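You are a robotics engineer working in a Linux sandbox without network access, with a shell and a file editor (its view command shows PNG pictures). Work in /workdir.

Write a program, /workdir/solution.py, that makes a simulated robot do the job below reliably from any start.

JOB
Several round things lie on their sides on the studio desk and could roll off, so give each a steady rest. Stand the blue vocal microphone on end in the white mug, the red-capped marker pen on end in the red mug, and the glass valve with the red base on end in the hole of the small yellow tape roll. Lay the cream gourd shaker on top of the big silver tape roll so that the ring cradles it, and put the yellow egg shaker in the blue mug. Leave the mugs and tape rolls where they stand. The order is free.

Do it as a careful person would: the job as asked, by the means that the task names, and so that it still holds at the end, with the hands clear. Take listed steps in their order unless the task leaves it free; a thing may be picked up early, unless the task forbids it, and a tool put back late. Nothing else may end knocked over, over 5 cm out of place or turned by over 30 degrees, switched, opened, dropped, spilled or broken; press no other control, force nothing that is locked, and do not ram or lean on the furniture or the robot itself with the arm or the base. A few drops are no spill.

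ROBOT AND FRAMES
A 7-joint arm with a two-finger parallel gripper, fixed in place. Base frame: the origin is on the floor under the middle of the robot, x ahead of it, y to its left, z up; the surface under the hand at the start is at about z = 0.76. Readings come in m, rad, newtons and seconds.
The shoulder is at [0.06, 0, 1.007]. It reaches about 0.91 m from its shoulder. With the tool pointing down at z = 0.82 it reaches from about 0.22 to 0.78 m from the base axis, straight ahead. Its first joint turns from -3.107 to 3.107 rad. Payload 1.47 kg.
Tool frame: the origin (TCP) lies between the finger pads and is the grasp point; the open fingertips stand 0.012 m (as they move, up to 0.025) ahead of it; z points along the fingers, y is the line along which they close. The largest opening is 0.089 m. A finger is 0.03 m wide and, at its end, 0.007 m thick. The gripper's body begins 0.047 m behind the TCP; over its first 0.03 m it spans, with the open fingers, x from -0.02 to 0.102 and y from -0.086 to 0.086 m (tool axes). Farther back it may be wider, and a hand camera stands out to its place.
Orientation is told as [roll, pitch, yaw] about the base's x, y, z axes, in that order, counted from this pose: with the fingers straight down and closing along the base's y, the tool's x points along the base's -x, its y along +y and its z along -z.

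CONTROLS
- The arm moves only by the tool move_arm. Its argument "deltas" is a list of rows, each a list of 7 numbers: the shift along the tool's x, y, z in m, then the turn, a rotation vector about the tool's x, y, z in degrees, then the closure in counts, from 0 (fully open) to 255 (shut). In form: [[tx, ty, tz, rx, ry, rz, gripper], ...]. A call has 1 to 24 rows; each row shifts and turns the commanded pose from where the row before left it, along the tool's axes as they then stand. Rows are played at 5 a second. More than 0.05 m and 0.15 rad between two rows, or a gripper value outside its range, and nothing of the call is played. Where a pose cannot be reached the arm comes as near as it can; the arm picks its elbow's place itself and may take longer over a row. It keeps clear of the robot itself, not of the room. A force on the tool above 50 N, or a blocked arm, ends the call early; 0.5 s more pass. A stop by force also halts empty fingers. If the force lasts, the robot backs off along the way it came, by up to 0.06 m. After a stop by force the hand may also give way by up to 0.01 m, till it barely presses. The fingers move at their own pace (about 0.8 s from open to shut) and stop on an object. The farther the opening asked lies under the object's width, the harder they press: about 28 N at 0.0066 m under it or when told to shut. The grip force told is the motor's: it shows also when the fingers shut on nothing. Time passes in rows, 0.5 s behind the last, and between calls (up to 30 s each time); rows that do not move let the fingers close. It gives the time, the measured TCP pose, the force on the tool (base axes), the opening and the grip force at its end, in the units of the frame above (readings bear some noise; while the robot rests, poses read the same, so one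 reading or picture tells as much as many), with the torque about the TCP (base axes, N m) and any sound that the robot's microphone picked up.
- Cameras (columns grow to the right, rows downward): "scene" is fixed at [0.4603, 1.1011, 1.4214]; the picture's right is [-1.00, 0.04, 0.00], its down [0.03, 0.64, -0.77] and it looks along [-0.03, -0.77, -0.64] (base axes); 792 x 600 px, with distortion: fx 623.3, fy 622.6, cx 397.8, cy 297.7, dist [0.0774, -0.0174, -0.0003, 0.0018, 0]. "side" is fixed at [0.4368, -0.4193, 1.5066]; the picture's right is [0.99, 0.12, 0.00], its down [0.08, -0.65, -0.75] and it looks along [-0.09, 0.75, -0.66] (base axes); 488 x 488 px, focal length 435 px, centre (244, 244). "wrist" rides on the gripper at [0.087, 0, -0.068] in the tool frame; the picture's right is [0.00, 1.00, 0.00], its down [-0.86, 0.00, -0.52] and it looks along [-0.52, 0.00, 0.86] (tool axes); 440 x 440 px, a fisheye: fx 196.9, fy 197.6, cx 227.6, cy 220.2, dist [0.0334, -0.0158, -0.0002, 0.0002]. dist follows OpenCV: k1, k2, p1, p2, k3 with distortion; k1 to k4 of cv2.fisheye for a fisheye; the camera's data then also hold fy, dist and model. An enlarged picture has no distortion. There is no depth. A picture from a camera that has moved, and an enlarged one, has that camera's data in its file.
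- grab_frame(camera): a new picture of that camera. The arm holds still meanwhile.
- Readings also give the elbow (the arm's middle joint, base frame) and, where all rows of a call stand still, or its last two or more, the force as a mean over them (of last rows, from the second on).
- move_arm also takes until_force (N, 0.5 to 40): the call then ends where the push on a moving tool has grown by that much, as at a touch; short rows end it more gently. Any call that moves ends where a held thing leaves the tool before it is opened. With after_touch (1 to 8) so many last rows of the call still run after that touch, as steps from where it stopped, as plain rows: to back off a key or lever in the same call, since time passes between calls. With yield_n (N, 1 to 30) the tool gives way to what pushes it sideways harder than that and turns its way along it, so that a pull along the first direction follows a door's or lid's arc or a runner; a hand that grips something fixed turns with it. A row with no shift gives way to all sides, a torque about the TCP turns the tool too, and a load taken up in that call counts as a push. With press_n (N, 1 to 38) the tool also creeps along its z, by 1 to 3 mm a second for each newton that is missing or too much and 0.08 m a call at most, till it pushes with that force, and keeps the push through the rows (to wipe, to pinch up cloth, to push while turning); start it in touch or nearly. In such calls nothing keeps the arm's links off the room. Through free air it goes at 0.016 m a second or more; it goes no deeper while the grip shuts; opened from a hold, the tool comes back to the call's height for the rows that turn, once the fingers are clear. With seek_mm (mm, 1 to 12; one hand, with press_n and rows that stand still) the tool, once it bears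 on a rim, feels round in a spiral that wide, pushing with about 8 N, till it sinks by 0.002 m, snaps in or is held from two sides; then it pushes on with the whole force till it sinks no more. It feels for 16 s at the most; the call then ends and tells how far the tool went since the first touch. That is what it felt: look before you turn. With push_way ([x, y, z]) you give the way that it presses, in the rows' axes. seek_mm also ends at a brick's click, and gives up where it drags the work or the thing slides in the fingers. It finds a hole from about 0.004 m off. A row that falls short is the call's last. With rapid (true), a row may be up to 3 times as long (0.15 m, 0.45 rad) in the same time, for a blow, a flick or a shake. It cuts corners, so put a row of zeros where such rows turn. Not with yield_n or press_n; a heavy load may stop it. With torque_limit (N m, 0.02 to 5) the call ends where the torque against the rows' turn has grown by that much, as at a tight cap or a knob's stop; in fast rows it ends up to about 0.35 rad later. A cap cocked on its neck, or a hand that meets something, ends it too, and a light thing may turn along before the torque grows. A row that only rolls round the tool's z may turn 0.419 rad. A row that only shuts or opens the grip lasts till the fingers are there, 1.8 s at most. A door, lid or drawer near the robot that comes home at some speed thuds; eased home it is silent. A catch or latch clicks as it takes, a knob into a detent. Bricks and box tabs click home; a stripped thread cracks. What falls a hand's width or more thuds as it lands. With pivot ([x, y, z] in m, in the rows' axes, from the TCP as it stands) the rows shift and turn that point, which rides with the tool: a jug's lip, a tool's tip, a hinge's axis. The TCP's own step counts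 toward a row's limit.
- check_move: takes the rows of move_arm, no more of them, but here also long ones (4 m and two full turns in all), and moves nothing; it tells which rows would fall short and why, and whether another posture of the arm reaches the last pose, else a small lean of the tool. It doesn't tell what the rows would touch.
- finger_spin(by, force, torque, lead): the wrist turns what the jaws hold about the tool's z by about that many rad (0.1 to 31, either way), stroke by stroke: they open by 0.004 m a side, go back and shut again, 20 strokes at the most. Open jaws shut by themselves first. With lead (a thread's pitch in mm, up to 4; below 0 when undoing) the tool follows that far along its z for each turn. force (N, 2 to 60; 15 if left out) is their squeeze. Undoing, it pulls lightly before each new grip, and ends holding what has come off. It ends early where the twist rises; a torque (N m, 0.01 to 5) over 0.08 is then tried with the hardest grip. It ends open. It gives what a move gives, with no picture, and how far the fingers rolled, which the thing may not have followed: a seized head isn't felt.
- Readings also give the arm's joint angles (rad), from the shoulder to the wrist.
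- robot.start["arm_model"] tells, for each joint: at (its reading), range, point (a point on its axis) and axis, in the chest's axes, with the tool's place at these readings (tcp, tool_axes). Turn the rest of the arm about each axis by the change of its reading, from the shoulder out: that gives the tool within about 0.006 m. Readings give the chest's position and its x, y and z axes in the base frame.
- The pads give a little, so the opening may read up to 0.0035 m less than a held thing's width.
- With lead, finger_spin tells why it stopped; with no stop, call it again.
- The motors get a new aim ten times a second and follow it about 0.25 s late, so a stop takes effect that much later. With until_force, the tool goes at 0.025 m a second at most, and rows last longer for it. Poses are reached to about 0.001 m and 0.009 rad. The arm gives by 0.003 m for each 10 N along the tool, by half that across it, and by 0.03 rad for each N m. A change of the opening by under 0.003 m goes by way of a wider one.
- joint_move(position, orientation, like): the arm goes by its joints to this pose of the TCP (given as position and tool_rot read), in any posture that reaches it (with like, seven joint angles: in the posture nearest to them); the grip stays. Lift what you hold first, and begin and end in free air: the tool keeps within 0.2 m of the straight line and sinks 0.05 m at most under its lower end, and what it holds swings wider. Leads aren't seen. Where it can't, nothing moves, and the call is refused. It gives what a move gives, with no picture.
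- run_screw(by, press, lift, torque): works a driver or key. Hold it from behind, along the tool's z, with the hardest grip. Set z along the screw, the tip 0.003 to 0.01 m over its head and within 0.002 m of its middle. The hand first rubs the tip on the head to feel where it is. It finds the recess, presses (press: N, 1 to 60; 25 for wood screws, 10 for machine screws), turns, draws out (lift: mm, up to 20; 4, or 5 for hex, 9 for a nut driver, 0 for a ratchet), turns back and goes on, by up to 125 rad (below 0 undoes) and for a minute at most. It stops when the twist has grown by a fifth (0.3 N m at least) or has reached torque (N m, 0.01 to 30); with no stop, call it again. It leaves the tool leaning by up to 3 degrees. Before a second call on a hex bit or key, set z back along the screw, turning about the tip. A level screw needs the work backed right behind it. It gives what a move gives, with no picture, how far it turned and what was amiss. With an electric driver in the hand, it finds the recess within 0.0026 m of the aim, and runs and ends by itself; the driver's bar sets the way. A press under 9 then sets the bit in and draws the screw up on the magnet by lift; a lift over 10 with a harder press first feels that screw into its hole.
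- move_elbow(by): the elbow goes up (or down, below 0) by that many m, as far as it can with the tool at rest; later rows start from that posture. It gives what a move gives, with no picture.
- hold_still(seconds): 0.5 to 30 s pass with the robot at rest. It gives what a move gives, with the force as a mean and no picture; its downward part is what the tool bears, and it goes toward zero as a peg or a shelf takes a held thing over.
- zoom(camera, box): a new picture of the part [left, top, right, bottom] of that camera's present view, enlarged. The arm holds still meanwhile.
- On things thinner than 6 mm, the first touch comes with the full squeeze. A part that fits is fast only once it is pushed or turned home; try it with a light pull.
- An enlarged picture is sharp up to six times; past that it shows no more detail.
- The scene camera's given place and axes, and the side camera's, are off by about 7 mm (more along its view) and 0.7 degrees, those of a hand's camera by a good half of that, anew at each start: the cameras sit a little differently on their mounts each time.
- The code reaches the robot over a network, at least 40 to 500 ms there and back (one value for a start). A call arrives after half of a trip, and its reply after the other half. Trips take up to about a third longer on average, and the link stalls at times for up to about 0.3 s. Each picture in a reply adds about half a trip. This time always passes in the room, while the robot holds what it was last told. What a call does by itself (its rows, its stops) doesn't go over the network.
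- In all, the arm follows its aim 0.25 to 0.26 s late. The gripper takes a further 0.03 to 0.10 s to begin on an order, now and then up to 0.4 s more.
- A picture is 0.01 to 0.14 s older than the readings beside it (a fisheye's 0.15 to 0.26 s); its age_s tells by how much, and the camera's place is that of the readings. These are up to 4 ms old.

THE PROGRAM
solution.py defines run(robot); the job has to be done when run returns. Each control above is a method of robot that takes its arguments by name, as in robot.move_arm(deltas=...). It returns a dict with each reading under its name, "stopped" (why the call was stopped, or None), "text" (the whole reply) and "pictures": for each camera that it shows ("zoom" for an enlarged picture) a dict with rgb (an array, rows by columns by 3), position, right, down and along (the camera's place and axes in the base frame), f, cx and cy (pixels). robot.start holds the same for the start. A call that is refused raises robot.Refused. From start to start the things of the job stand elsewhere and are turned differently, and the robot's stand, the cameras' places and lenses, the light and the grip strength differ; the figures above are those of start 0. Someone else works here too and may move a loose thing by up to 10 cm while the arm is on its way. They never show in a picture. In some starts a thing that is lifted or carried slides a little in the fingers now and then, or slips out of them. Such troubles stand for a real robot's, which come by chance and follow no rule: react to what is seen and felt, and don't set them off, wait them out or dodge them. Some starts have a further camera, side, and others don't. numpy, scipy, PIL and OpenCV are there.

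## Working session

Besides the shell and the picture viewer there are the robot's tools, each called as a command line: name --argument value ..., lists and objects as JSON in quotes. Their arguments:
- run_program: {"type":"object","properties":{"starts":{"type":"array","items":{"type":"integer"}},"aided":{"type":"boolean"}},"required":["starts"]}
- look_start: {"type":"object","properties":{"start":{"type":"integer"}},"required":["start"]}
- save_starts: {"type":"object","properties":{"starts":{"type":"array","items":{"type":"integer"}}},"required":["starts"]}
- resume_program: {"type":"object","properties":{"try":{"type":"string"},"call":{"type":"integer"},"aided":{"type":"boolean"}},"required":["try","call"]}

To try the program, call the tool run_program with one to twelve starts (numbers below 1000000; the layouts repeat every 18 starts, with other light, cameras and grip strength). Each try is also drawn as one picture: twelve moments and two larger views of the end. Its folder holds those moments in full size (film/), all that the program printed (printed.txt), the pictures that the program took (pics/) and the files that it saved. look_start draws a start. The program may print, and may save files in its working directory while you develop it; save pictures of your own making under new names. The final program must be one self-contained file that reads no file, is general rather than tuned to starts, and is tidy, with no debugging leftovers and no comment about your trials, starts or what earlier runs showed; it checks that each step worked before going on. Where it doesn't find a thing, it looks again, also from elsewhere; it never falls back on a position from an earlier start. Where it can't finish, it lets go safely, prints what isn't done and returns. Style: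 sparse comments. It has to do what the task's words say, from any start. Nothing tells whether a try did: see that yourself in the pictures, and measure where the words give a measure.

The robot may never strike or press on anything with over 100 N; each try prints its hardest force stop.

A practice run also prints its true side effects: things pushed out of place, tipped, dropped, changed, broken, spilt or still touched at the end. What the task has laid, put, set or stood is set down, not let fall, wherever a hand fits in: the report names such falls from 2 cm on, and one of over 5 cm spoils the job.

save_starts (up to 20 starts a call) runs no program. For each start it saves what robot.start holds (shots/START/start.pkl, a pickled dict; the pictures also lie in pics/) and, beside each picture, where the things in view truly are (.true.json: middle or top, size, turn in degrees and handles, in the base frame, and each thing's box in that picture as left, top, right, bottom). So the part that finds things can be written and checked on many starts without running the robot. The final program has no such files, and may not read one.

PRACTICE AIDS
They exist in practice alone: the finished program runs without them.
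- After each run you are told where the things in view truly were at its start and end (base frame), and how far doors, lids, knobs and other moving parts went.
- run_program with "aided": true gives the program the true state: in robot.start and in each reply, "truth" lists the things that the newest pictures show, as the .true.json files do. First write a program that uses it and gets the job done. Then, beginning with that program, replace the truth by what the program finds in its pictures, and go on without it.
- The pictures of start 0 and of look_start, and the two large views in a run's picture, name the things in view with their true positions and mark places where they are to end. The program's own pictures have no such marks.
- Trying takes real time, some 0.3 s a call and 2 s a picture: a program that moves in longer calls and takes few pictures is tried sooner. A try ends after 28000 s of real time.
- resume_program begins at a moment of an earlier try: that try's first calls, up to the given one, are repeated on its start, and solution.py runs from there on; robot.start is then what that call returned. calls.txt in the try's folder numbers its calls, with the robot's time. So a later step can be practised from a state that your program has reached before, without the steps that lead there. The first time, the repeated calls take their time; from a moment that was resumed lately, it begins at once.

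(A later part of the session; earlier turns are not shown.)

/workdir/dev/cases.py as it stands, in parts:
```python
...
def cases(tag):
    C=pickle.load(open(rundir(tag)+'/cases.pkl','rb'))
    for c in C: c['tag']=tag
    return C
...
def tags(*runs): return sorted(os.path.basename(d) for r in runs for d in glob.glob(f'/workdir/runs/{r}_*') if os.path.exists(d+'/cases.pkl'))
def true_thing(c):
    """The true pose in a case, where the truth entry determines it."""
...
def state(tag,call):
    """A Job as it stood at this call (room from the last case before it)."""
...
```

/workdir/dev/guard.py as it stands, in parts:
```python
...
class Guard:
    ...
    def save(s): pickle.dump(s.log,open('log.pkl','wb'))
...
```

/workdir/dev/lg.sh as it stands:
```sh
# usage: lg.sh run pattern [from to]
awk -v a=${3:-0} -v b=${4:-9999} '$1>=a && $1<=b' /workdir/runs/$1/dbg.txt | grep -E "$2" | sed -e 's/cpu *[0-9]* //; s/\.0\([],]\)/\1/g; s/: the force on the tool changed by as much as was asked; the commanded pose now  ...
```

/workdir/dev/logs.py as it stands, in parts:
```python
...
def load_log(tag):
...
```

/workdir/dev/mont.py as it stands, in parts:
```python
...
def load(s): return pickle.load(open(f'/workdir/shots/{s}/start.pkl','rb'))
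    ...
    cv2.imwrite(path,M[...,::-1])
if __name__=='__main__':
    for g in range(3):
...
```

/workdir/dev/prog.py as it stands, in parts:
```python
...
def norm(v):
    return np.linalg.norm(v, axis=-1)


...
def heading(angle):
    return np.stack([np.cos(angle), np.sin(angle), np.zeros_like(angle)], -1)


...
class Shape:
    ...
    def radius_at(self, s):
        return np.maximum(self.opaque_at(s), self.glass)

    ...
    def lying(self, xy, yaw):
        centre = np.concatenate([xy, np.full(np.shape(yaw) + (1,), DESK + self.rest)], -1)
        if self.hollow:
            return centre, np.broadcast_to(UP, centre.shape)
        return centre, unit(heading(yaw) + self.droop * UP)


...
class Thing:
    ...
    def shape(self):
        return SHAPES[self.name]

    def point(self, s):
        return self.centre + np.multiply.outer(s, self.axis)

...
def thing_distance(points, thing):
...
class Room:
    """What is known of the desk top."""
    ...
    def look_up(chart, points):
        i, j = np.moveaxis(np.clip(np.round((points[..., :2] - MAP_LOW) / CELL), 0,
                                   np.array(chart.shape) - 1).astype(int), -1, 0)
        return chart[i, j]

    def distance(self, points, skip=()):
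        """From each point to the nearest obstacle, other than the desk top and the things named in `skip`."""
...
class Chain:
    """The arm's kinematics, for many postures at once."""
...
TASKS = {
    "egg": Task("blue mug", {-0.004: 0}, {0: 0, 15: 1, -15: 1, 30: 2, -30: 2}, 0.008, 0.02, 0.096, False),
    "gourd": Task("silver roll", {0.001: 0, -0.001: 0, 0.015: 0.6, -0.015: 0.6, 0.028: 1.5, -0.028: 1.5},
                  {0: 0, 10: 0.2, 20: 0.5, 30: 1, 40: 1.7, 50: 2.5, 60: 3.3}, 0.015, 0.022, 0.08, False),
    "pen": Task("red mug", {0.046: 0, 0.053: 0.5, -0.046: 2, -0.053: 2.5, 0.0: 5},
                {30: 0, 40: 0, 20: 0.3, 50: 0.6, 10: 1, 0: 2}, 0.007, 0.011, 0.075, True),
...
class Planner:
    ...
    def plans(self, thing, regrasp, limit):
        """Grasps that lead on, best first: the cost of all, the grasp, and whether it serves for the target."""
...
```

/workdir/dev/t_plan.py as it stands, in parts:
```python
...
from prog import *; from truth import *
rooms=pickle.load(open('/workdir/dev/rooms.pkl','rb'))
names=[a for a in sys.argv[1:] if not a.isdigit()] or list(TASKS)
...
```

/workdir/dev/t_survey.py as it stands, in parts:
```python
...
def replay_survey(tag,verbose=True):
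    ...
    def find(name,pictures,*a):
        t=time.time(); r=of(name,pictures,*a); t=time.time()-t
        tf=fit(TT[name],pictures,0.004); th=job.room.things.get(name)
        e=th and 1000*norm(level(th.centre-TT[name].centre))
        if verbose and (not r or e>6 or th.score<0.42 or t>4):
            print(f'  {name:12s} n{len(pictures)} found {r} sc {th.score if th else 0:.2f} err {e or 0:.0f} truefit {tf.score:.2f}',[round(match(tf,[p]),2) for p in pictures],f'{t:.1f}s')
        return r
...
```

```bash
cd /workdir; cat src/e_body.py src/g_arm.py src/h_eyes.py; cat dev/cases.py dev/harness.py dev/t_gourd.py; ls runs | tail -15
```

```text
# ---------------------------------------------------------------- the robot's body

WIDEST = 0.0887
PAD_HALF, PAD_LENGTH = 0.015, 0.038
CAMERA = np.array([0.087, 0.0, -0.068])
HAND_BALLS = np.array(
    [[0, y, -0.067, 0.02] for y in (-0.03, 0, 0.03)] + [[0, y, -0.095, 0.027] for y in (-0.024, 0.024)]
    + [[0, y, -0.13, 0.036] for y in (-0.014, 0.014)] + [[0, 0, z, 0.041] for z in (-0.17, -0.21, -0.25)]
    + [[-0.039, 0, z, 0.021] for z in (-0.092, -0.108)] + [[0, -0.042, -0.162, 0.015]]
    + [[0.06, 0, -0.105, 0.012], [0.09, 0, -0.078, 0.022]])
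# Along the forearm from the wrist, along the wrist's hinge, and radius.
FOREARM_BALLS = np.array([[0, 0.022, 0.043], [0, -0.046, 0.043], [-0.055, -0.062, 0.031], [-0.1, -0.048, 0.031],
                          [-0.145, -0.008, 0.047], [-0.19, 0, 0.046], [-0.24, 0, 0.046], [-0.29, 0, 0.05]])


def fingertip(width):
    """How far the fingertips stand ahead of the TCP at this opening."""
    return np.sqrt(0.055 ** 2 - (width / 2 - 0.009) ** 2) - 0.03


def finger_balls(width):
    one = np.array([[x, 0.0038, -d, 0.0038] for x in (-0.0122, 0, 0.0122) for d in (0.0038, 0.014, 0.025, 0.036)]
                   + [[0, 0.0075, -d, 0.007] for d in (0.015, 0.027, 0.038)]
                   + [[0, 0.009, -0.046, 0.009], [0, 0.019, -0.056, 0.01], [0, 0.031, -0.072, 0.011]])
    one += [0, width / 2, fingertip(width), 0]
    return np.vstack([one, one * [1, -1, 1, 1]])


def thing_balls(thing):
    shape = thing.shape
    inset = min(shape.radius, 0.012)
    s = np.linspace(shape.foot + inset, shape.top - inset, 10)
    return np.column_stack([thing.point(s), shape.radius_at(s)])


def hand_hides(p, R, width, eye, points):
    """Which of the points the hand covers for this eye."""
    tip, y = fingertip(width), width / 2
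    boxes = [((-0.021, -0.052, -0.1), (0.021, 0.052, -0.045)), ((-0.057, -0.052, -0.3), (0.04, 0.052, -0.08))]
    for side in (1, -1):
        boxes += [((-0.017, side * y, tip - 0.05), (0.017, side * (y + 0.016), tip + 0.001)),
                  ((-0.014, side * (y - 0.003), tip - 0.09), (0.014, side * (y + 0.042), tip - 0.04))]
    eye, points = (eye - p) @ R, (points - p) @ R
    if norm(eye) > 0.2:
        boxes.append(((0.04, -0.015, -0.12), (0.11, 0.015, -0.06)))
    hidden = np.zeros(len(points), bool)
    for box in np.array(boxes):
        t = (box[:, None] - eye) / (points - eye + 1e-12)
        first, last = t.min(0).max(-1), t.max(0).min(-1)
        hidden |= (first < last) & (first > 0) & (first < 1)
    return hidden


class Chain:
    """The arm's kinematics, for many postures at once."""

    def __init__(self, start):
        model, chest = start["arm_model"], np.array(start["chest position"])
        self.at, self.axes = np.array(model["at"]), unit(model["axis"])
        self.low, self.high = np.array(model["range"]).T + [[0.08], [-0.08]]
        self.low[3] = 0.6   # short of a straight elbow
        self.points, self.tcp = model["point"] + chest, model["tcp"] + chest
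        self.tool = Rotation.from_matrix(np.transpose(model["tool_axes"])).as_matrix()
        self.skews = np.cross(np.eye(3), self.axes[:, None])

    def forward(self, q):
        """The TCP, the tool's axes, and a point and the axis of each joint."""
        R, shift = np.tile(np.eye(3), (len(q), 1, 1)), 0
        points, axes = np.empty((2, len(q), 7, 3))
        for i, (angle, skew) in enumerate(zip((q - self.at).T[..., None, None], self.skews)):
            points[:, i], axes[:, i] = R @ self.points[i] + shift, R @ self.axes[i]
            R = R @ (np.eye(3) + np.sin(angle) * skew + (1 - np.cos(angle)) * (skew @ skew))
            shift = points[:, i] - R @ self.points[i]
        return R @ self.tcp + shift, R @ self.tool, points, axes

    def inverse(self, p, R, near=None):
        """Postures with the elbow up that reach the poses, and which of them do."""
        if near is None:
            wrist = p - 0.25 * R[:, :, 2]
            q = np.tile([0, 0.2, 0, 1.6, 0, 1.3, 0.0], (len(p), 1))
            q[:, 0] = np.arctan2(wrist[:, 1], wrist[:, 0] - 0.06)
            seeded = self.forward(q)[1]
            q[:, 6] = np.arctan2(dot(R[:, :, 0], seeded[:, :, 1]) - dot(R[:, :, 1], seeded[:, :, 0]),
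                                 dot(R[:, :, 0], seeded[:, :, 0]) + dot(R[:, :, 1], seeded[:, :, 1]))
        else:
            q = np.array(near)
        for _ in range(30 if near is None else 10):
            tcp, tool, points, axes = self.forward(q)
            miss = np.hstack([p - tcp, 0.3 * Rotation.from_matrix(R @ tool.swapaxes(1, 2)).as_rotvec()])
            columns = np.concatenate([np.cross(axes, tcp[:, None] - points), 0.3 * axes], 2)
            rows = columns.swapaxes(1, 2)
            drift = (-0.15 * q * np.eye(7)[2] * (near is None))[..., None]
            step = (drift + columns @ np.linalg.solve(rows @ columns + 2e-4 * np.eye(6),
                                                      miss[..., None] - rows @ drift))[..., 0]
            q = q + step / np.maximum(1, np.abs(step).max(1, keepdims=True) / 0.3)
            q[:, :6] = np.clip(q[:, :6], self.low[:6], self.high[:6])
        if near is None:
            q[:, 6] = (q[:, 6] + np.pi) % (2 * np.pi) - np.pi
        return q, (norm(miss) < 0.002) & (q[:, 6] > self.low[6]) & (q[:, 6] < self.high[6]) & (q[:, 5] < 2.65)

    @staticmethod
    def strain(q):
        """A cost for postures that leave the arm little freedom."""
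        return (2 * ramp(q[:, 3], 1.0, 0.6) ** 2 + ramp(q[:, 3], 2.7, 3.1) + 2 * ramp(np.abs(q[:, 6]), 2.5, 3.0)
                + ramp(q[:, 5], 0.45, 0.0) + ramp(q[:, 5], 2.3, 2.7) + ramp(np.abs(q[:, 4]), 1.6, 2.6)
                + ramp(np.abs(q[:, 2]), 0.3, 1.3))

    def balls(self, q, riding):
        """Centres and radii of balls that fill the forearm and the wrist, followed by those riding on the tool."""
        tcp, tool, points, axes = self.forward(q)
        wrist = points[:, 5, None]
        forearm = wrist + FOREARM_BALLS[:, :2] @ axes[:, 4:6]
        cover = (wrist + tcp[:, None] - [[0.26], [0.2]] * tool[:, None, :, 2]) / 2 + 0.012 * axes[:, 5, None]
        centres = np.concatenate([forearm, cover, points[:, 3, None],
                                  tcp[:, None] + riding[:, :3] @ tool.swapaxes(1, 2)], 1)
        return centres, np.concatenate([FOREARM_BALLS[:, 2], [0.043, 0.04, 0.06], riding[:, 3]])


# ---------------------------------------------------------------- moving

class Arm:
    def __init__(self, robot):
        self.robot, self.chain, self.closure = robot, Chain(robot.start), 0
        self.note(robot.start)

    def note(self, reply):
        self.p = np.array(reply["position"])
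        self.R = Rotation.from_euler("xyz", reply["tool_rot"]).as_matrix() @ TOOL_DOWN
        self.q, self.width, self.force = np.array(reply["joint angles"]), reply["grip_width"], reply["force"]

    def order(self, control, **arguments):
        try:
            reply = control(**arguments)
        except self.robot.Refused as refusal:
            return str(refusal)
        self.note(reply)
        return reply["stopped"]

    def follow(self, poses, **options):
        """Moves through poses that lie close together; tells why, if it stopped early."""
        for first in range(0, len(poses), 24):
            part = poses[first:first + 24]
            rows = [[*((p1 - p0) @ R0).tolist(), *Rotation.from_matrix(R0.T @ R1).as_rotvec(degrees=True).tolist(),
                     self.closure] for (p0, R0), (p1, R1) in zip([(self.p, self.R)] + part, part)]
            stopped = self.order(self.robot.move_arm, deltas=rows, **options)
            if stopped or norm(self.p - part[-1][0]) > 0.012:
                return stopped or "fell short"
        return None

    def line(self, p, R=None, step=0.03, **options):
        shift, twist = p - self.p, Rotation.from_matrix(np.eye(3) if R is None else R @ self.R.T).as_rotvec()
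        count = int(max(norm(shift) / step, norm(twist) / max(3.5 * step, 0.02))) + 1
        return self.follow([(self.p + t * shift, turn(t * twist) @ self.R) for t in np.arange(1, count + 1) / count],
                           **options)

    def settle(self, p, R):
        """Goes to a pose nearby, and then takes out what the arm fell short by."""
        for _ in range(3):
            stopped = self.line(p, R, step=0.005, until_force=10)
            if stopped or (norm(p - self.p) < 0.001 and np.abs(R - self.R).max() < 0.008):
                return stopped
        return None

    def jump(self, goal):
        """Lets the arm go to a posture by its joints; where it refuses, leads the tool along the same way."""
        p, R = self.chain.forward(np.linspace(self.q, goal, int(np.abs(goal - self.q).sum() / 0.045) + 2))[:2]
        with warnings.catch_warnings(action="ignore"):   # a level tool has no unique roll and yaw
            angles = Rotation.from_matrix(R[-1] @ TOOL_DOWN).as_euler("xyz")
        try:
            reply = self.robot.joint_move(position=p[-1].tolist(), orientation=angles.tolist(), like=goal.tolist())
        except self.robot.Refused:
            return self.follow(list(zip(p[1:], R[1:])))
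        self.note(reply)
        return reply["stopped"]

    def feel_in(self, way):
        """Feels round in a small spiral until the held thing sinks into its hole."""
        self.order(self.robot.move_arm, deltas=[[0, 0, 0, 0, 0, 0, self.closure]] * 2, press_n=3, seek_mm=5,
                   push_way=(way @ self.R).tolist())

    def fingers(self, width):
        self.closure = int(np.clip((WIDEST - width) / 0.000348, 0, 255))
        self.order(self.robot.move_arm, deltas=[[0, 0, 0, 0, 0, 0, self.closure]])

    def rest(self, seconds=0.5):
        self.order(self.robot.hold_still, seconds=seconds)


# ---------------------------------------------------------------- looking

class Eyes:
    def __init__(self, arm, room):
        self.arm, self.room = arm, room
        shown = arm.robot.start["pictures"]
        self.errors = {camera: np.zeros(6) for camera in shown}
        self.fixed = [camera for camera in shown if camera != "wrist"]
        self.latest = {camera: self.develop(camera, data) for camera, data in shown.items()}

    def develop(self, camera, data):
        p, R, width = self.arm.p, self.arm.R, self.arm.width
        joints = self.arm.chain.forward(self.arm.q[None])[2][0]
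        links = [joints[1], joints[3], joints[5], p - 0.2 * R[:, 2]] if camera != "wrist" else []

        def hides(eye, points, name):
            hidden = hand_hides(p, R, width, eye, points) | self.room.hides(eye, points, name)
            for a, b in zip(links, links[1:]):
                hidden |= rod_hides(a, b, 0.06, eye, points - eye)
            return hidden

        return Picture(data, self.errors[camera], hides)

    def frame(self, camera):
        if camera == "wrist":
            self.arm.rest()   # its pictures lag behind
        self.latest[camera] = self.develop(camera, self.arm.robot.grab_frame(camera=camera)["pictures"][camera])
        return self.latest[camera]

    def close_ups(self, cameras, point, radius):
        """Enlarged pictures of the space around a point; the wrist camera must not have moved since its frame."""
        pictures = []
        for camera in cameras:
            lens = self.latest[camera]
            uv = lens.project(point)
            half = np.clip(lens.focal[0] * radius / norm(point - lens.position), lens.size[0] / 12, lens.size[1] / 3)
            if lens.covers(uv):
                uv = np.clip(uv, half, lens.size - half)
                try:
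                    reply = self.arm.robot.zoom(camera=camera, box=[*(uv - half).tolist(), *(uv + half).tolist()])
                except self.arm.robot.Refused:
                    continue
                pictures.append(self.develop(camera, reply["pictures"]["zoom"]))
        return pictures


import sys; sys.path.insert(0,'/workdir/dev')
from prog import *; import prog; from logs import *; from draw import overlay; from mont import mont
from types import SimpleNamespace as NS
_L={}
def cases(tag):
    C=pickle.load(open(rundir(tag)+'/cases.pkl','rb'))
    for c in C: c['tag']=tag
    return C
def build(c):
    """-> scout-like Job with the case's room, and its pictures"""
    if c['tag'] not in _L: _L[c['tag']]=load_log(c['tag'])
    L=_L[c['tag']]; rob=Replay(L); job=Job(rob)
    for k,e in c['errors'].items():
        if k in job.eyes.errors: job.eyes.errors[k][:]=e
    job.room.things={t[0]:Thing(*t) for t in c['things']}; job.held=c['held'] and Thing(*c['held']); job.done=set(c['done']); job.lost=set(c.get('lost',set(SHAPES)-set(job.room.things)))
    pics=[]
    for i,key,cam,p,R,w,q in c['pics']:
        a=job.arm; a.p,a.R,a.width,a.q=p,R,w,q
        d=L[i][2]['pictures'][key]; pics.append(job.eyes.develop(cam,dict(d,rgb=cv2.imread(d['file'])[...,::-1].copy())))
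        pics[-1].label=cam+('Z' if key=='zoom' else '')
    return job,pics
def show(sel,path='/workdir/v/a.png',size=260,cols=6,per=3):
    ims=[]
    for tag,call,name in sel:
        c=[c for c in cases(tag) if c['call']==call and c['name']==name][-1]; job,pics=build(c); th=Thing(*c['thing']) if c['thing'] else job.room.things[name]
        for p in (pics+[None]*per)[:per]:
            if p is None: ims.append(np.zeros((size,size,3),np.uint8)); continue
            col,_,seen=colour_score(name,th.centre[None],th.axis[None],p)
            ims.append(overlay(p,[th],size,label=f'{call} {p.label} m{match(th,[p]):.2f} c{col[0]:.2f} s{seen[0]:.2f}'))
    mont(ims,cols,path)
import glob
def tags(*runs): return sorted(os.path.basename(d) for r in runs for d in glob.glob(f'/workdir/runs/{r}_*') if os.path.exists(d+'/cases.pkl'))
def true_thing(c):
    """The true pose in a case, where the truth entry determines it."""
    t,n=c['truth'],c['name']
    if not t: return None
    m=np.array(t['centre'],float); y=np.radians(t['yaw']); sh=SHAPES[n]; z0,z1=t['foot_top_z']
    if 'mug' in n: return Thing(n,level(m-0.019*heading(y))+DESK*UP,UP)
    if sh.hollow: return Thing(n,level(m)+DESK*UP,UP)
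    if abs(m[2]-DESK-sh.rest)<0.005: return Thing(n,*sh.lying(m[:2],np.array(y-(0 if n in('gourd','pen') else np.pi/2))))
    if n=='valve' and abs(t['tilt']-90)<2 and z1-z0>0.094: return Thing(n,m+[0,0,0.0003],UP)
def state(tag,call):
    """A Job as it stood at this call (room from the last case before it)."""
    C=cases(tag); c0=[c for c in C if c['call']==10][-1]; job,pics=build(c0); wood=wood_map(pics)
    job.room.lamp=find_lamp(wood); job.room.map_clutter(wood)
    job.room.handles={n:find_handle(t,pics) for n,t in job.room.things.items() if 'mug' in n}
    c=[c for c in C if c['call']<=call][-1]; job.room.things={t[0]:Thing(*t) for t in c['things']}; job.held=c['held'] and Thing(*c['held']); job.done=c['done']
    L=_L[tag]; job.arm.note(next(x[2] for x in L[call::-1] if isinstance(x[2],dict) and 'grip_width' in x[2]))
    return job,L
"""Development wrapper: logs each step of the job against the truth (when aided) to dbg.txt."""
import sys,time,traceback,json,pickle,resource
sys.path.insert(0,'/workdir/dev')
import numpy as np
from guard import Guard,Overdue
from truth import convert
NAMES={'gourd':'gourd shaker','egg':'egg shaker','pen':'marker pen','microphone':'vocal microphone','valve':'amplifier valve','silver roll':'duct tape','yellow roll':'insulating tape'}
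def instrument(P,robot,out):
    t0=time.time(); c0=time.process_time(); known={}
    def say(*a):
        print(f"{len(robot.log)-1:3d} {next(x[2]['clock'] for x in reversed(robot.log) if isinstance(x[2],dict) and 'clock' in x[2]):6.1f}s cpu{time.process_time()-c0:4.0f}",*a,file=out,flush=True)
    def r(v,k=1000,d=1): return np.round(np.asarray(v,float)*k,d).tolist()
    def tru(name,near):
        T=None
        for n,k,rep in reversed(robot.log[-6:]):
            if isinstance(rep,dict) and rep.get('truth'):
                c=[t for t in rep['truth'] if t['name']==NAMES.get(name,'mug')]
                if c:
                    t=min(c,key=lambda t:np.linalg.norm(np.array(t['centre'])-near))
                    if name in NAMES or np.linalg.norm(np.array(t['centre'])-near)<0.16: return t
    def err(th):
        t=tru(th.name,th.centre)
        if not t: return 'notruth'
        c=np.array(t['centre'],float)
        if 'mug' in th.name: c=c-0.019*P.heading(np.radians(t['yaw']))
        mid=th.centre+(th.shape.top/2*P.UP if th.shape.hollow else 0)
        s=f"err{r(mid-c,1000,0)}"
        if not th.shape.hollow:
            off=0 if th.name in('gourd','pen') else -90
            s+=f" yaw {np.degrees(np.arctan2(th.axis[1],th.axis[0])):.0f}/{(t['yaw']+off+180)%360-180:.0f} elev {np.degrees(np.arcsin(th.axis[2])):.0f}/tilt{t.get('tilt')} z{t['foot_top_z']}"
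        return s
    def wrap(cls,name,after,before=None):
        f=getattr(cls,name)
        def g(self,*a,**k):
            b=before(self,*a,**k) if before else None
            try: res=f(self,*a,**k)
            except P.Trouble as e:
                if not getattr(e,'said',0): say(name,'TROUBLE',e); e.said=1
                raise
            except ValueError as e:
                if not getattr(e,'said',0): say(name,'BUG',e); traceback.print_exc(file=out); e.said=1
                raise
            after(self,res,b,*a,**k); return res
        setattr(cls,name,g)
    dv=P.Eyes.develop
    def develop(s,camera,data):
        pic=dv(s,camera,data); key=camera if len(robot.log)==1 else next(iter(robot.log[-1][2]['pictures']))
        pic.meta=(len(robot.log)-1,key,camera,s.arm.p,s.arm.R,s.arm.width,s.arm.q); return pic
    P.Eyes.develop=develop
    def case(kind,s,name,pics,res,args=None,th=None):
        tup=lambda t:t and (t.name,t.centre,t.axis,t.score,t.side)
        th=th or s.room.things.get(name)
        robot.cases.append(dict(kind=kind,name=name,call=len(robot.log)-1,pics=[p.meta for p in pics],res=res,args=args,thing=tup(th),truth=th and tru(name,th.centre),
            errors={c:e.copy() for c,e in s.eyes.errors.items()},things=[tup(t) for t in s.room.things.values()],held=tup(s.held),done=set(s.done),lost=set(s.lost),handles=dict(s.room.handles),lamp=s.room.lamp))
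    def a_find(s,res,b,name,pics,*a):
        case('find',s,name,pics,res,a); th=s.room.things.get(name); say('find',name,f'n{len(pics)}',res,th and f'{th.score:.2f} at {r(th.centre[:2],1000,0)} {err(th)}')
    wrap(P.Scout,'find',a_find)
    def a_gauge(s,res,b,pics,*a):
        h=s.held; th=h.in_room(s.arm.p,s.arm.R); case('gauge',s,h.name,pics,h is not b,(b.centre,b.axis,b.side),th)
        say('gauge',h.name,f'{h.score:.2f}' if h is not b else 'KEPT',[round(P.match(th,[p]),2) for p in pics],'moved',r(h.centre-b.centre),f'{np.degrees(P.angle_between(h.axis,b.axis)):.1f}deg',err(th),f'w{s.arm.width*1000:.1f}')
    wrap(P.Scout,'gauge',a_gauge,lambda s,*a:s.held)
    bp=P.best_poses; last={}
    def best_poses(*a):
        last['f']=bp(*a); return last['f']
    P.best_poses=best_poses
    def a_rest(s,res,b,name,pics,least):
        f=last['f'][0] if last['f'] else None; case('rest',s,name,pics,res,None,f)
        say('at_rest',name,f'n{len(pics)}',res,name in s.done,f and f"{f.score:.2f} off{r(f.centre-s.room.things[P.TASKS[name].target].centre,1000,0)} {err(f)}")
    wrap(P.Scout,'spot_in_target',a_rest)
    def a_choose(s,res,b,name,*a):
        m,final=res; h=s.room.things[name].in_tool(m.p,m.R)
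        say('choose',name,'final' if final else 'LAY',f"cost{m.cost:.1f} tilt{np.degrees(P.angle_between(m.R[:,2],-P.UP)):.0f} pitch{np.degrees(np.arcsin(-h.axis[2])):.0f} s{-h.centre@h.axis*1000:.0f} w{m.width*1000:.0f}",r(m.q,1,1))
    wrap(P.Job,'approach',a_choose)
    for n in ('stow','review'): wrap(P.Job,n,lambda *a:None)
    wrap(P.Scout,'examine',lambda s,res,b,name,pt:say('examine',name,r(pt,1000,0),res,res and f'{s.room.things[name].score:.2f} '+err(s.room.things[name])))
    wrap(P.Job,'pick_up',lambda s,res,b,*a,**k:say('picked',s.held.name,f'w{s.arm.width*1000:.1f}',r(s.held.centre)))
    wrap(P.Job,'carry',lambda s,e,b,d:say('carry',d.__name__,f'cost{e.cost:.1f} tilt{np.degrees(P.angle_between(e.R[:,2],-P.UP)):.0f} to go {r(e.outer-s.arm.p,1000,0)} w{s.arm.width*1000:.1f}',r(e.q,1,1)))
    wrap(P.Job,'lower',lambda s,res,b,*a:say('lower short',r(res),robot.last['force'],robot.last['stopped']))
    wrap(P.Job,'let_go',lambda s,res,b,*a:say('let go'))
    wrap(P.Job,'recover',lambda s,res,b,*a:say('recovered'))
    wrap(P.Job,'set_down_here',lambda s,res,b,*a:say('set down here'))
    wrap(P.Job,'check_grip',lambda s,res,b,*a,**k:s.held is b or say('SAGGED',err(s.held.in_room(s.arm.p,s.arm.R))),lambda s,*a,**k:s.held)
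    wrap(P.Job,'stow',lambda s,res,b,n,w:n in s.done or say('postponed',n))
    wrap(P.Arm,'feel_in',lambda s,res,b,*a:say('feel_in',robot.last['text'][-260:].replace('\n',' ')))
    wrap(P.Scout,'seek_out',lambda s,res,b,*a:say('sought',a,res))
    wrap(P.Scout,'travel',lambda s,res,b,*a:res or say('no route'))
    wrap(P.Scout,'survey',lambda s,res,b:say('survey',{c:r(e) for c,e in s.eyes.errors.items()},'lamp',s.room.lamp and r(s.room.lamp[0][:2],1000,0),'\n    '+'; '.join(f'{n} {t.score:.2f}' for n,t in s.room.things.items()),'handles',[(round(np.degrees(np.arctan2(h[1],h[0]))),(tru(n,s.room.things[n].centre) or {}).get('yaw')) for n,h in s.room.handles.items()]))
    def a_order(s,res,b,control,**k):
        if res: say('  stopped:',res[:200],robot.last.get('force'))
    wrap(P.Arm,'order',a_order)
    return say
def run(robot,P,seconds=6000,calls=600,noside=False):
    if noside:
        robot.start['pictures'].pop('side',None)
    robot=Guard(robot,seconds,calls); robot.cases=[]; out=open('dbg.txt','w'); t=time.time()
    say=instrument(P,robot,out)
    try: P.run(robot)
    except BaseException as e:
        print('CRASH',repr(e)[:200]); traceback.print_exc(file=out)
    finally:
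        say('end'); robot.save(); pickle.dump(robot.cases,open('cases.pkl','wb')); out.close(); print(f'wall {time.time()-t:.0f}s cpu {time.process_time():.0f}s calls {robot._n} rss {resource.getrusage(0).ru_maxrss//1024}MB')
import sys,time; sys.path.insert(0,'/workdir/dev')
from cases import *
tag=sys.argv[1]; n=sys.argv[2] if len(sys.argv)>2 else 'gourd'
job,L=state(tag,17); pl=job.planner; ch=job.arm.chain; room=job.room
def who(q,w,skip):
    c,r=ch.balls(q[None],np.vstack([HAND_BALLS,finger_balls(w)])); c=c[0]; local=(c-room.lamp[0])@room.lamp[1]
    o={k:(thing_distance(c,t)-r) for k,t in room.things.items() if k not in skip}
    o['neck']=np.min([segment_distance(local, a, b) - 0.018 - 0.025 * b[2] for a, b in zip(LAMP_NECK, LAMP_NECK[1:])],0)-r
    o['spk']=box_distance(box_distance(local @ [0.98, -0.2, 0] + 0.04, local @ [0.2, 0.98, 0] - 0.125), 0.29 - local[..., 2])-r
    o['clut']=box_distance(room.look_up(room.clutter, c), c[..., 2] - DESK - CLUTTER_HEIGHT)-r
    k=min(o,key=lambda k:o[k].min()); return f"{k}#{o[k].argmin()} {o[k].min()*1000:.0f}"
th=room.things[n]; out=[]
for c,g,final in pl.plans(th,True,np.inf)[:2]:
    h=th.in_tool(g.p,g.R); w=2*th.shape.radius_at(-h.centre@h.axis); q=ch.inverse(g.p[None],g.R[None],g.q[None])[0][0]
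    e=min((pl.placings if final else pl.layings)(h,w),key=lambda e:e.cost+travel(g.q,e.q))
    out.append(f"  {c:.1f} {final} g{g.cost:.1f} e{e.cost:.1f} tilt{np.degrees(angle_between(g.R[:,2],-UP)):.0f} p{np.degrees(np.arcsin(-h.axis[2])):.0f} s{-h.centre@h.axis*1000:.0f} strain{ch.strain(q[None])[0]:.1f} at:{who(q,g.width,[n])} outer:{who(g.q,g.width,[n])} end:{who(e.q,w,[n])} {q.round(1).tolist()}")
print(tag,((th.centre-room.lamp[0])@room.lamp[1]).round(3),(th.axis@room.lamp[1]).round(2),'\n'+'\n'.join(out))
020_start64
020_start69
020_start71
021_start100
021_start73
021_start75
021_start77
021_start78
021_start79
021_start83
021_start84
021_start85
021_start86
021_start88
021_start94
```

```bash
cd /workdir; sh dev/lg.sh 021_start79 'valve|survey|TROUBLE' | cut -c1-220 | head -50; ls runs/021_start79 runs/021_start79/film; ls runs/021_start79/pics | tail -12
```

```text
 10   10.6s find valve n5 True 0.70 at [420,328] err[0,2,0] yaw -161/-160 elev 0/tilt0 z[0.76,0.791]
 16   31.3s survey {'scene': [1.7,2.1,5.2,-1.7,1.7,0.1],'wrist': [-0.5,1.6,1.8,0.1,1.8,-0.1],'side': [-0.4,-0.8,1.9,1.1,0.2,-0.3]} lamp [745,-95] 
100  138.9s find valve n2 True 0.61 at [448,267] err[-1,0,0] yaw -176/-176 elev 0/tilt0 z[0.76,0.791]
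138  183.2s postponed valve
147  191.5s approach TROUBLE no way to take the valve
151  196.0s approach TROUBLE no way to take the valve
163  204.7s approach TROUBLE no way to take the valve
167  209.2s approach TROUBLE no way to take the valve
179  218.2s approach TROUBLE no way to take the valve
183  222.9s approach TROUBLE no way to take the valve
runs/021_start79:
calls.txt
cases.pkl
dbg.txt
film
film.png
log.pkl
pics
printed.txt
prog_used.py
solution.py

runs/021_start79/film:
00_0s.png
01_30s.png
02_51s.png
03_63s.png
04_83s.png
05_97s.png
06_121s.png
07_139s.png
08_173s.png
09_189s.png
10_216s.png
11_232s.png
207_wrist.json
207_wrist.png
212_wrist.json
212_wrist.png
215_wrist.json
215_wrist.png
216_scene.json
216_scene.png
217_side.json
217_side.png
220_wrist.json
220_wrist.png
```

```bash
cd /workdir; export OPENBLAS_NUM_THREADS=1; cat runs/021_start79/printed.txt | tail -12; python - <<'E'
import sys; sys.path.insert(0,'dev')
from cases import *
job,L=state('021_start79',147)
for n,t in job.room.things.items(): print(n,t.centre.round(3),t.axis.round(2))
print(job.room.handles)
from PIL import Image
a=Image.open('runs/021_start79/pics/220_wrist.png').resize((880,880)); b=Image.open('runs/021_start79/pics/217_side.png').resize((880,880))
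c=Image.new('RGB',(1760,880)); c.paste(a,(0,0)); c.paste(b,(880,0)); c.save('v/a.png')
E
```

```text
Trouble: no way to take the valve
Trouble: no way to take the valve
Trouble: no way to take the valve
Trouble: no way to take the valve
Trouble: no way to take the valve
Trouble: no way to take the valve
Not done: the valve is not at rest with the yellow roll
wall 264s cpu 41s calls 195 rss 217MB
red mug [0.328 0.259 0.76 ] [-0. -0.  1.]
blue mug [0.544 0.626 0.76 ] [ 0. -0.  1.]
yellow roll [0.559 0.292 0.76 ] [0. 0. 1.]
white mug [0.755 0.372 0.76 ] [0. 0. 1.]
silver roll [0.45 0.18 0.76] [0. 0. 1.]
microphone [0.754 0.371 0.875] [0. 0. 1.]
gourd [0.451 0.176 0.844] [ 0.11 -0.99  0.05]
egg [0.547 0.618 0.787] [0.81 0.59 0.03]
pen [0.328 0.258 0.834] [-0. -0. -1.]
valve [0.448 0.267 0.775] [-1.   -0.07  0.  ]
{'red mug': array([-0.7193398 , -0.69465837,  0.        ]), 'blue mug': array([ 0.61566148, -0.78801075,  0.        ]), 'white mug': array([ 0.66913061, -0.74314483,  0.        ])}
```

View /workdir/v/a.png

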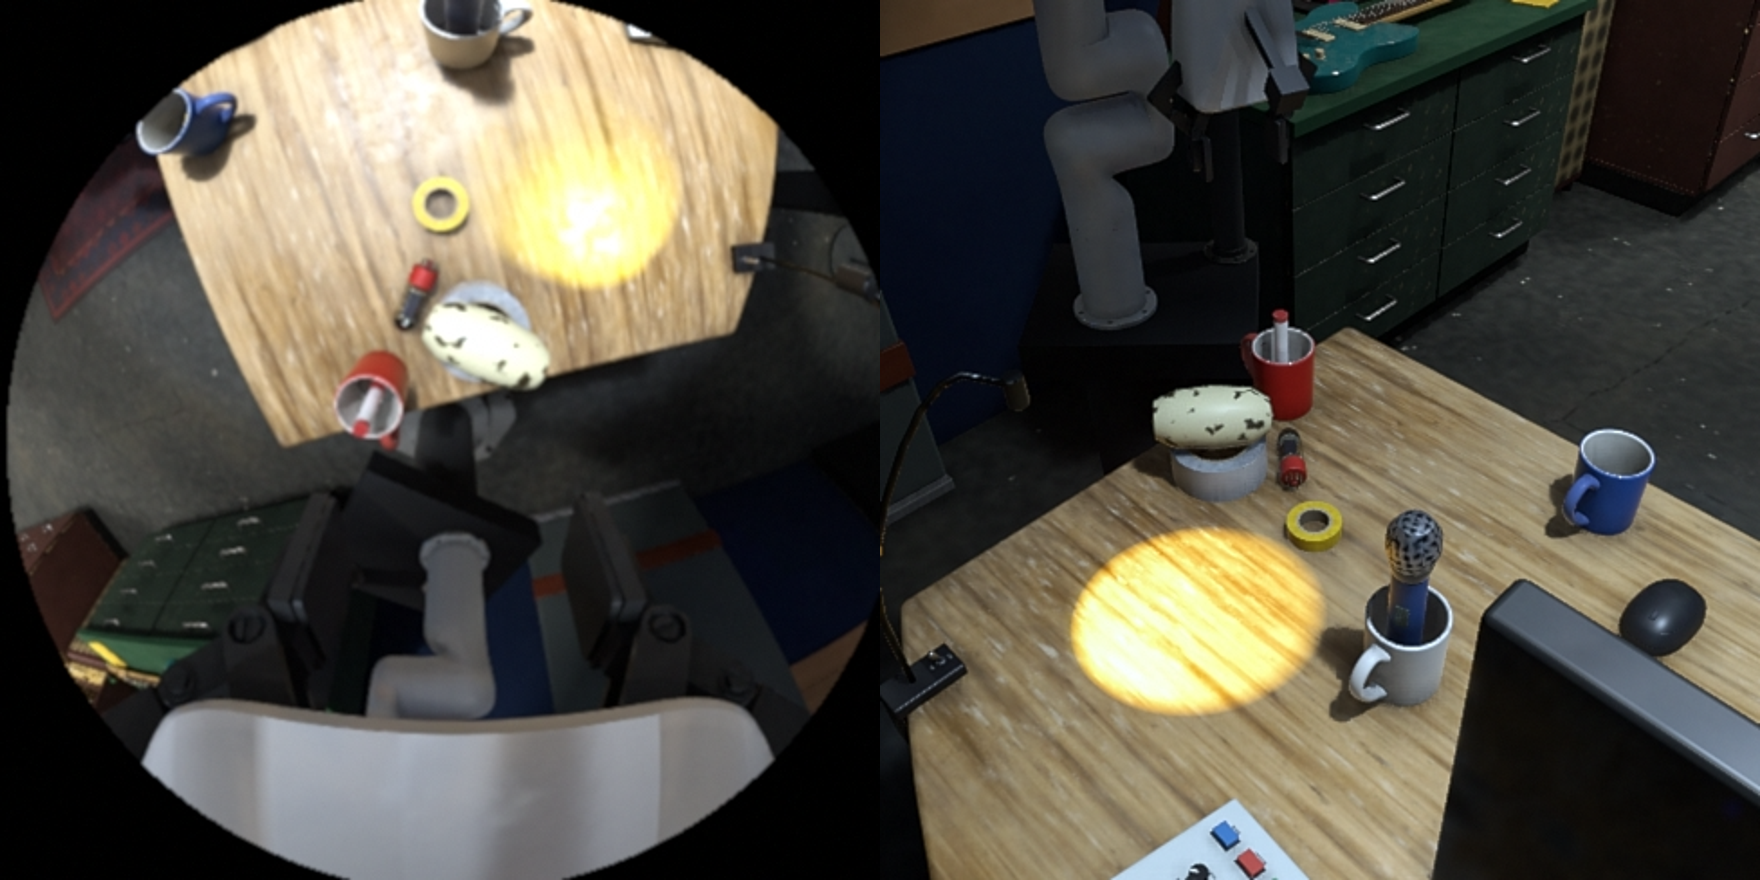

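```bash
cd /workdir; export OPENBLAS_NUM_THREADS=1; cut -c1-200 runs/021_start79/dbg.txt | sed -n 12,75p; python - <<'E'
import sys; sys.path.insert(0,'dev')
from cases import *
L=load_log('021_start79'); last=None
for i,(n,k,r) in enumerate(L):
    if isinstance(r,dict) and r.get('truth'):
        for t in r['truth']:
            if t['name']=='amplifier valve':
                c=tuple(np.round(t['centre'],3))
                if c!=last: print(i,r.get('clock'),c,t['yaw']); last=c
E
```

```text
 16   31.3s cpu  13 survey {'scene': [1.7, 2.1, 5.2, -1.7, 1.7, 0.1], 'wrist': [-0.5, 1.6, 1.8, 0.1, 1.8, -0.1], 'side': [-0.4, -0.8, 1.9, 1.1, 0.2, -0.3]} lamp [745.0, -95.0] 
    red mug 0.61; blue mug 0.65; yellow roll 0.74; white mug 0.52; silver roll 0.44; microphone 0.74; gourd 0.69; egg 0.87; pen 0.74; valve 0.70 handles [(-136, -135.0), (-52, -53.0), (-44, -45.0)]
 18   38.5s cpu  15 choose egg final cost0.0 tilt0 pitch0 s-4 w68 [1.0, 0.3, 0.0, 2.0, -0.0, 0.9, -1.0]
 21   39.6s cpu  15 find egg n2 True 0.75 at [320.0, 443.0] err[-1.0, -0.0, 0.0] yaw 112/117 elev 0/tilt0 z[0.76, 0.803]
 25   48.3s cpu  15 picked egg w45.9 [3.9, 0.0, 16.1]
 28   52.2s cpu  15 carry placings cost2.0 tilt22 to go [-0.0, 0.0, -1.0] w45.9 [0.9, 0.9, -0.0, 0.9, -0.0, 0.9, 0.1]
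 32   53.2s cpu  16 gauge egg 0.70 [0.66, 0.36, 0.88] moved [1.1, -0.3, 1.4] 0.1deg err[1.0, 1.0, -2.0] yaw 48/51 elev 22/tilt22 z[0.88, 0.943] w45.9
 32   53.2s cpu  16 find blue mug n3 True 0.50 at [544.0, 626.0] err[1.0, 1.0, 0.0]
 33   55.1s cpu  16 carry placings cost2.0 tilt22 to go [0.0, 0.0, 1.0] w45.9 [0.9, 0.9, -0.0, 0.9, -0.0, 0.9, 0.1]
 35   61.4s cpu  16   stopped: stopped in row 18: the force on the tool changed by as much as was asked; the commanded pose now lies on the row's line, as far along as the tool got [2.4, 0.4, 1.1]
 35   61.4s cpu  16 lower short -4.0 [2.4, 0.4, 1.1] stopped in row 18: the force on the tool changed by as much as was asked; the commanded pose now lies on the row's line, as far along as the tool g
 40   65.6s cpu  16 let go
 44   66.6s cpu  17 at_rest egg n3 True True 0.76 off[3.0, -8.0, 27.0] err[-1.0, 0.0, -1.0] yaw 36/35 elev 2/tilt36 z[0.758, 0.819]
 47   75.5s cpu  20 choose gourd final cost3.0 tilt57 pitch50 s29 w89 [0.5, 0.9, -0.2, 1.4, -1.4, 0.5, 2.6]
 50   76.6s cpu  20 find gourd n2 True 0.62 at [882.0, 125.0] err[2.0, 0.0, 0.0] yaw 133/-47 elev -0/tilt0 z[0.76, 0.83]
 54   84.1s cpu  20 picked gourd w74.8 [10.7, -0.0, 29.8]
 57   88.0s cpu  20 carry placings cost2.1 tilt52 to go [0.0, 0.0, 0.0] w74.8 [0.8, 0.5, -0.0, 1.7, -0.5, 1.7, 2.3]
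 61   89.0s cpu  20 gauge gourd 0.66 [0.71, 0.0, 0.52] moved [1.0, 0.0, -4.5] 1.2deg err[1.0, 3.0, 3.0] yaw 96/-84 elev -1/tilt45 z[0.826, 0.926] w74.8
 61   89.0s cpu  21 find silver roll n3 True 0.31 at [450.0, 180.0] err[-1.0, 0.0, -0.0]
 63   92.1s cpu  21 carry placings cost2.8 tilt50 to go [0.0, 0.0, 0.0] w74.8 [0.8, 0.5, -0.0, 1.7, -0.5, 1.7, 2.3]
 65   95.9s cpu  21   stopped: stopped in row 8: the force on the tool changed by as much as was asked; the commanded pose now lies on the row's line, as far along as the tool got [-0.5, -0.1, 1.2]
 65   95.9s cpu  21 lower short 7.0 [-0.5, -0.1, 1.2] stopped in row 8: the force on the tool changed by as much as was asked; the commanded pose now lies on the row's line, as far along as the tool g
 71  101.3s cpu  21 let go
 75  102.4s cpu  21 at_rest gourd n3 True True 0.72 off[1.0, -4.0, 84.0] err[-0.0, 0.0, 2.0] yaw -84/-84 elev 3/tilt45 z[0.789, 0.894]
 78  112.5s cpu  26 choose pen final cost0.0 tilt10 pitch-10 s-50 w41 [0.9, 0.2, -0.0, 2.2, 0.0, 0.6, -0.0]
 81  113.6s cpu  26 find pen n2 True 0.79 at [437.0, 452.0] err[-1.0, 1.0, -0.0] yaw 51/51 elev 0/tilt0 z[0.76, 0.778]
 85  120.8s cpu  26 picked pen w17.0 [44.6, 0.0, 28.6]
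 88  125.3s cpu  26 carry placings cost0.4 tilt80 to go [1.0, -0.0, -0.0] w17.0 [1.4, 0.2, -0.0, 2.1, -0.9, 1.9, -0.6]
 92  126.4s cpu  27 gauge pen 0.66 [0.37, 0.28, 0.79] moved [-1.7, -0.1, 17.3] 17.9deg err[-3.0, 1.0, -1.0] yaw -48/-48 elev -72/tilt107 z[0.873, 1.008] w17.0
 92  126.4s cpu  27 find red mug n3 True 0.67 at [328.0, 259.0] err[-3.0, -1.0, 0.0]
 95  130.0s cpu  27 carry placings cost0.3 tilt62 to go [0.0, -1.0, -0.0] w17.0 [1.3, 0.2, -0.0, 2.0, -0.7, 1.8, -0.7]
 97  137.8s cpu  27   stopped: stopped in row 14: the force on the tool changed by as much as was asked; the commanded pose now lies on the row's line, as far along as the tool got [1.0, -0.3, 0.2]
 97  137.8s cpu  27 lower short -0.4 [1.0, -0.3, 0.2] stopped in row 14: the force on the tool changed by as much as was asked; the commanded pose now lies on the row's line, as far along as the tool 
100  138.9s cpu  27 find valve n2 True 0.61 at [448.0, 267.0] err[-1.0, 0.0, 0.0] yaw -176/-176 elev 0/tilt0 z[0.76, 0.791]
103  143.3s cpu  27 let go
107  144.4s cpu  27 at_rest pen n3 True True 0.68 off[0.0, -1.0, 74.0] err[-2.0, -0.0, 0.0] yaw -114/-65 elev -90/tilt90 z[0.767, 0.902]
110  151.5s cpu  30 choose microphone final cost0.0 tilt17 pitch20 s26 w56 [0.7, 0.6, 0.0, 1.6, 0.0, 0.6, -0.1]
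113  152.6s cpu  30 find microphone n2 True 0.67 at [605.0, 478.0] err[-0.0, 0.0, -3.0] yaw -135/-135 elev 3/tilt0 z[0.759, 0.808]
117  159.6s cpu  30 picked microphone w33.7 [20.2, -0.0, 19.3]
121  165.5s cpu  31 carry placings cost0.2 tilt70 to go [-0.0, 0.0, -0.0] w33.7 [0.7, 0.8, -0.0, 1.1, -1.3, 1.1, -1.3]
125  166.5s cpu  32 gauge microphone 0.44 [0.34, 0.44, 0.45] moved [1.7, 1.0, 0.1] 0.9deg err[3.0, 0.0, -1.0] yaw 166/-24 elev 89/tilt87 z[0.872, 1.086] w33.7
125  166.5s cpu  32 find white mug n3 True 0.60 at [755.0, 372.0] err[2.0, -0.0, 0.0]
126  168.5s cpu  32 carry placings cost0.1 tilt69 to go [1.0, -0.0, -0.0] w33.7 [0.7, 0.8, -0.0, 1.1, -1.3, 1.0, -1.4]
128  176.5s cpu  32   stopped: stopped in row 15: the force on the tool changed by as much as was asked; the commanded pose now lies on the row's line, as far along as the tool got [-0.2, -0.7, -1.4]
128  176.5s cpu  32 lower short -1.7 [-0.2, -0.7, -1.4] stopped in row 15: the force on the tool changed by as much as was asked; the commanded pose now lies on the row's line, as far along as the too
134  182.1s cpu  32 let go
138  183.2s cpu  32 at_rest microphone n3 True True 0.48 off[-1.0, -1.0, 115.0] err[5.0, 0.0, 3.0] yaw 69/-24 elev 90/tilt88 z[0.766, 0.979]
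138  183.2s cpu  33 postponed valve
147  191.5s cpu  35 approach TROUBLE no way to take the valve
151  196.0s cpu  35 recovered
151  196.0s cpu  36 approach TROUBLE no way to take the valve
155  200.5s cpu  36 recovered
163  204.7s cpu  37 approach TROUBLE no way to take the valve
167  209.2s cpu  37 recovered
167  209.2s cpu  38 approach TROUBLE no way to take the valve
171  213.9s cpu  38 recovered
179  218.2s cpu  39 approach TROUBLE no way to take the valve
183  222.9s cpu  39 recovered
183  222.9s cpu  41 approach TROUBLE no way to take the valve
187  227.6s cpu  41 recovered
195  231.9s cpu  41 end
0 0.0 (np.float64(0.42), np.float64(0.326), np.float64(0.775)) -70.0
83 118.3 (np.float64(0.449), np.float64(0.267), np.float64(0.775)) -86.0
```

```bash
cd /workdir; export OPENBLAS_NUM_THREADS=1; cat > dev/moves.py <<'E'
import sys; sys.path.insert(0,'/workdir/dev')
from cases import *
INV={'gourd shaker':'gourd','egg shaker':'egg','marker pen':'pen','vocal microphone':'microphone','amplifier valve':'valve','duct tape':'silver roll','insulating tape':'yellow roll','mug':'red mug'}
def TT(t):
    n=INV.get(t['name']); return n and true_thing(dict(truth=t,name=n))
def gap(a,b):
    if a.shape.hollow:
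        if b.shape.hollow: return norm(a.centre-b.centre)-a.shape.radius-b.shape.radius
        a,b=b,a
    s=np.linspace(a.shape.foot,a.shape.top,30); return (thing_distance(a.point(s),b)-a.shape.radius_at(s)*(np.minimum(s-s[0],s[-1]-s)>0.008)).min()
for tag in tags(*sys.argv[1:]):
    try: L=load_log(tag)
    except Exception as e: continue
    last={}
    for i,(n,k,r) in enumerate(L):
        if not(isinstance(r,dict) and r.get('truth')): continue
        p=np.array(next(x[2]['position'] for x in L[i::-1] if isinstance(x[2],dict) and 'position' in x[2]))
        for t in r['truth']:
            if t['name'] not in INV: continue
            key=t['name']
            if key=='mug': key+=str(t.get('id',t.get('colour','')))
            c=np.array(t['centre'])
            if key=='mug':
                ms=[k2 for k2 in last if k2.startswith('mug')]
                near=[k2 for k2 in ms if norm(np.array(last[k2][1]['centre'])-c)<(0.115 if len(ms)==3 else 0.02)]
                key=min(near,key=lambda k2:norm(np.array(last[k2][1]['centre'])-c)) if near else f'mug{len(ms)}'
            if key in last:
                j,t0=last[key]; d=norm(np.array(t0['centre'])-c); a,b=TT(t0),TT(t)
                if d>0.02 and a is not None and b is not None and abs(c[2]-t0['centre'][2])<0.003:
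                    others=[(k2,TT(v[1])) for k2,v in last.items() if k2!=key]
                    g=min((gap(b,o),k2) for k2,o in others if o is not None)
                    print(tag,j,i,key,f'd{d*1000:.0f} yaw{(t["yaw"]-t0["yaw"]+180)%360-180:.0f} hand{norm(p-c)*1000:.0f} gap{g[0]*1000:.0f} {g[1]}')
            last[key]=(i,t)
E
python dev/moves.py 012 013 014 015 016 017 018 020 021
```

```text
020_start59 100 101 vocal microphone d66 yaw6 hand106 gap10 mug0
020_start63 136 137 amplifier valve d67 yaw-1 hand119 gap104 mug1
020_start69 46 47 gourd shaker d97 yaw1 hand142 gap74 mug2
021_start79 82 83 amplifier valve d66 yaw-16 hand154 gap14 duct tape
021_start86 169 170 insulating tape d55 yaw-3 hand139 gap66 amplifier valve
```

```bash
cd /workdir; export OPENBLAS_NUM_THREADS=1; cat > dev/rooms.py <<'E'
"""Saves the rooms of some runs, so planning can be tried without pictures."""
import sys; sys.path.insert(0,'/workdir/dev')
from cases import *
out={}
for tag in tags('020','021'):
    job,L=state(tag,17); r=job.room
    tup=lambda t:(t.name,t.centre,t.axis,t.score,t.side)
    last=cases(tag)[-1]
    start={k:v for k,v in L[0][2].items() if k not in('pictures','truth')}
    out[tag]=dict(start=start,things=[tup(t) for t in r.things.values()],final=last['things'],handles=r.handles,lamp=r.lamp,clutter=r.clutter,inland=r.inland)
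pickle.dump(out,open('/workdir/dev/rooms.pkl','wb'))
E
time python dev/rooms.py
cat > dev/t_hem.py <<'E'
"""Plans for things shoved close to a neighbour."""
import sys,pickle,time; sys.path.insert(0,'/workdir/dev')
from prog import *
RM=pickle.load(open('/workdir/dev/rooms.pkl','rb')); TAGS=sorted(RM)
def make(seed,lo=0.008,hi=0.03):
    rng=np.random.default_rng(seed)
    for _ in range(5000):
        tag=TAGS[rng.integers(len(TAGS))]; d=RM[tag]; name=list(TASKS)[rng.integers(5)]
        room=Room(); room.things={t[0]:Thing(*t) for t in d['things']}; room.handles,room.lamp,room.clutter,room.inland=d['handles'],d['lamp'],d['clutter'],d['inland']
        if len(room.things)<10: continue
        fin={t[0]:Thing(*t) for t in d['final']}
        for n in list(TASKS)[:list(TASKS).index(name)]: room.things[n]=fin[n]
        th=room.things[name]; yaw=np.arctan2(th.axis[1],th.axis[0])+rng.uniform(-.35,.35)
        new=Thing(name,*th.shape.lying((th.centre+rng.uniform(.05,.1)*heading(rng.uniform(0,6.3)))[:2],np.array(yaw)))
        s=np.linspace(new.shape.foot,new.shape.top,30)
        g=(room.distance(new.point(s),[name])-new.shape.radius_at(s)*(np.minimum(s-s[0],s[-1]-s)>0.008)).min()
        make.n+=g>lo
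        if lo<g<hi and room.look_up(room.inland,new.point(s)).min()>0.02:
            room.things[name]=new; return tag,name,g,Planner(Chain(d['start']),room),fin
make.n=0
if __name__=='__main__':
    a,b=int(sys.argv[1]),int(sys.argv[2]); bad=0
    for seed in range(a,b):
        tag,name,g,pl,fin=make(seed); t=time.process_time(); P=pl.plans(pl.room.things[name],True,np.inf); t=time.process_time()-t
        if not P or P[0][1].cost>5:
            th=pl.room.things[name]; s=np.linspace(th.shape.foot,th.shape.top,30)
            who=min((thing_distance(th.point(s),o).min(),n) for n,o in pl.room.things.items() if n!=name)
            print(seed,tag,name,f'gap{g*1000:.0f}',who[1],f'{(who[0]-th.shape.radius)*1000:.0f}',P and f'{P[0][0]:.1f} g{P[0][1].cost:.1f} {P[0][2]}',f'{t:.1f}s',flush=True); bad+=not P
    print('none',bad,'of',b-a,'drawn',make.n)
E
(timeout 500 python dev/t_hem.py 0 60 > v/h1.txt &  timeout 500 python dev/t_hem.py 60 120 > v/h2.txt; wait); cat v/h1.txt v/h2.txt
```

```text
none 0 of 60 drawn 245
72 021_start100 microphone gap25 white mug 52 [] 0.5s
75 021_start79 valve gap12 silver roll 11 [] 1.4s
93 021_start100 microphone gap23 white mug 24 [] 0.5s
110 021_start100 microphone gap18 blue mug 4 [] 0.5s
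113 021_start78 gourd gap28 white mug 136 13.2 g6.4 True 2.1s
none 4 of 60 drawn 303
real	0m34.857s
user	0m32.807s
sys	0m0.832s
```

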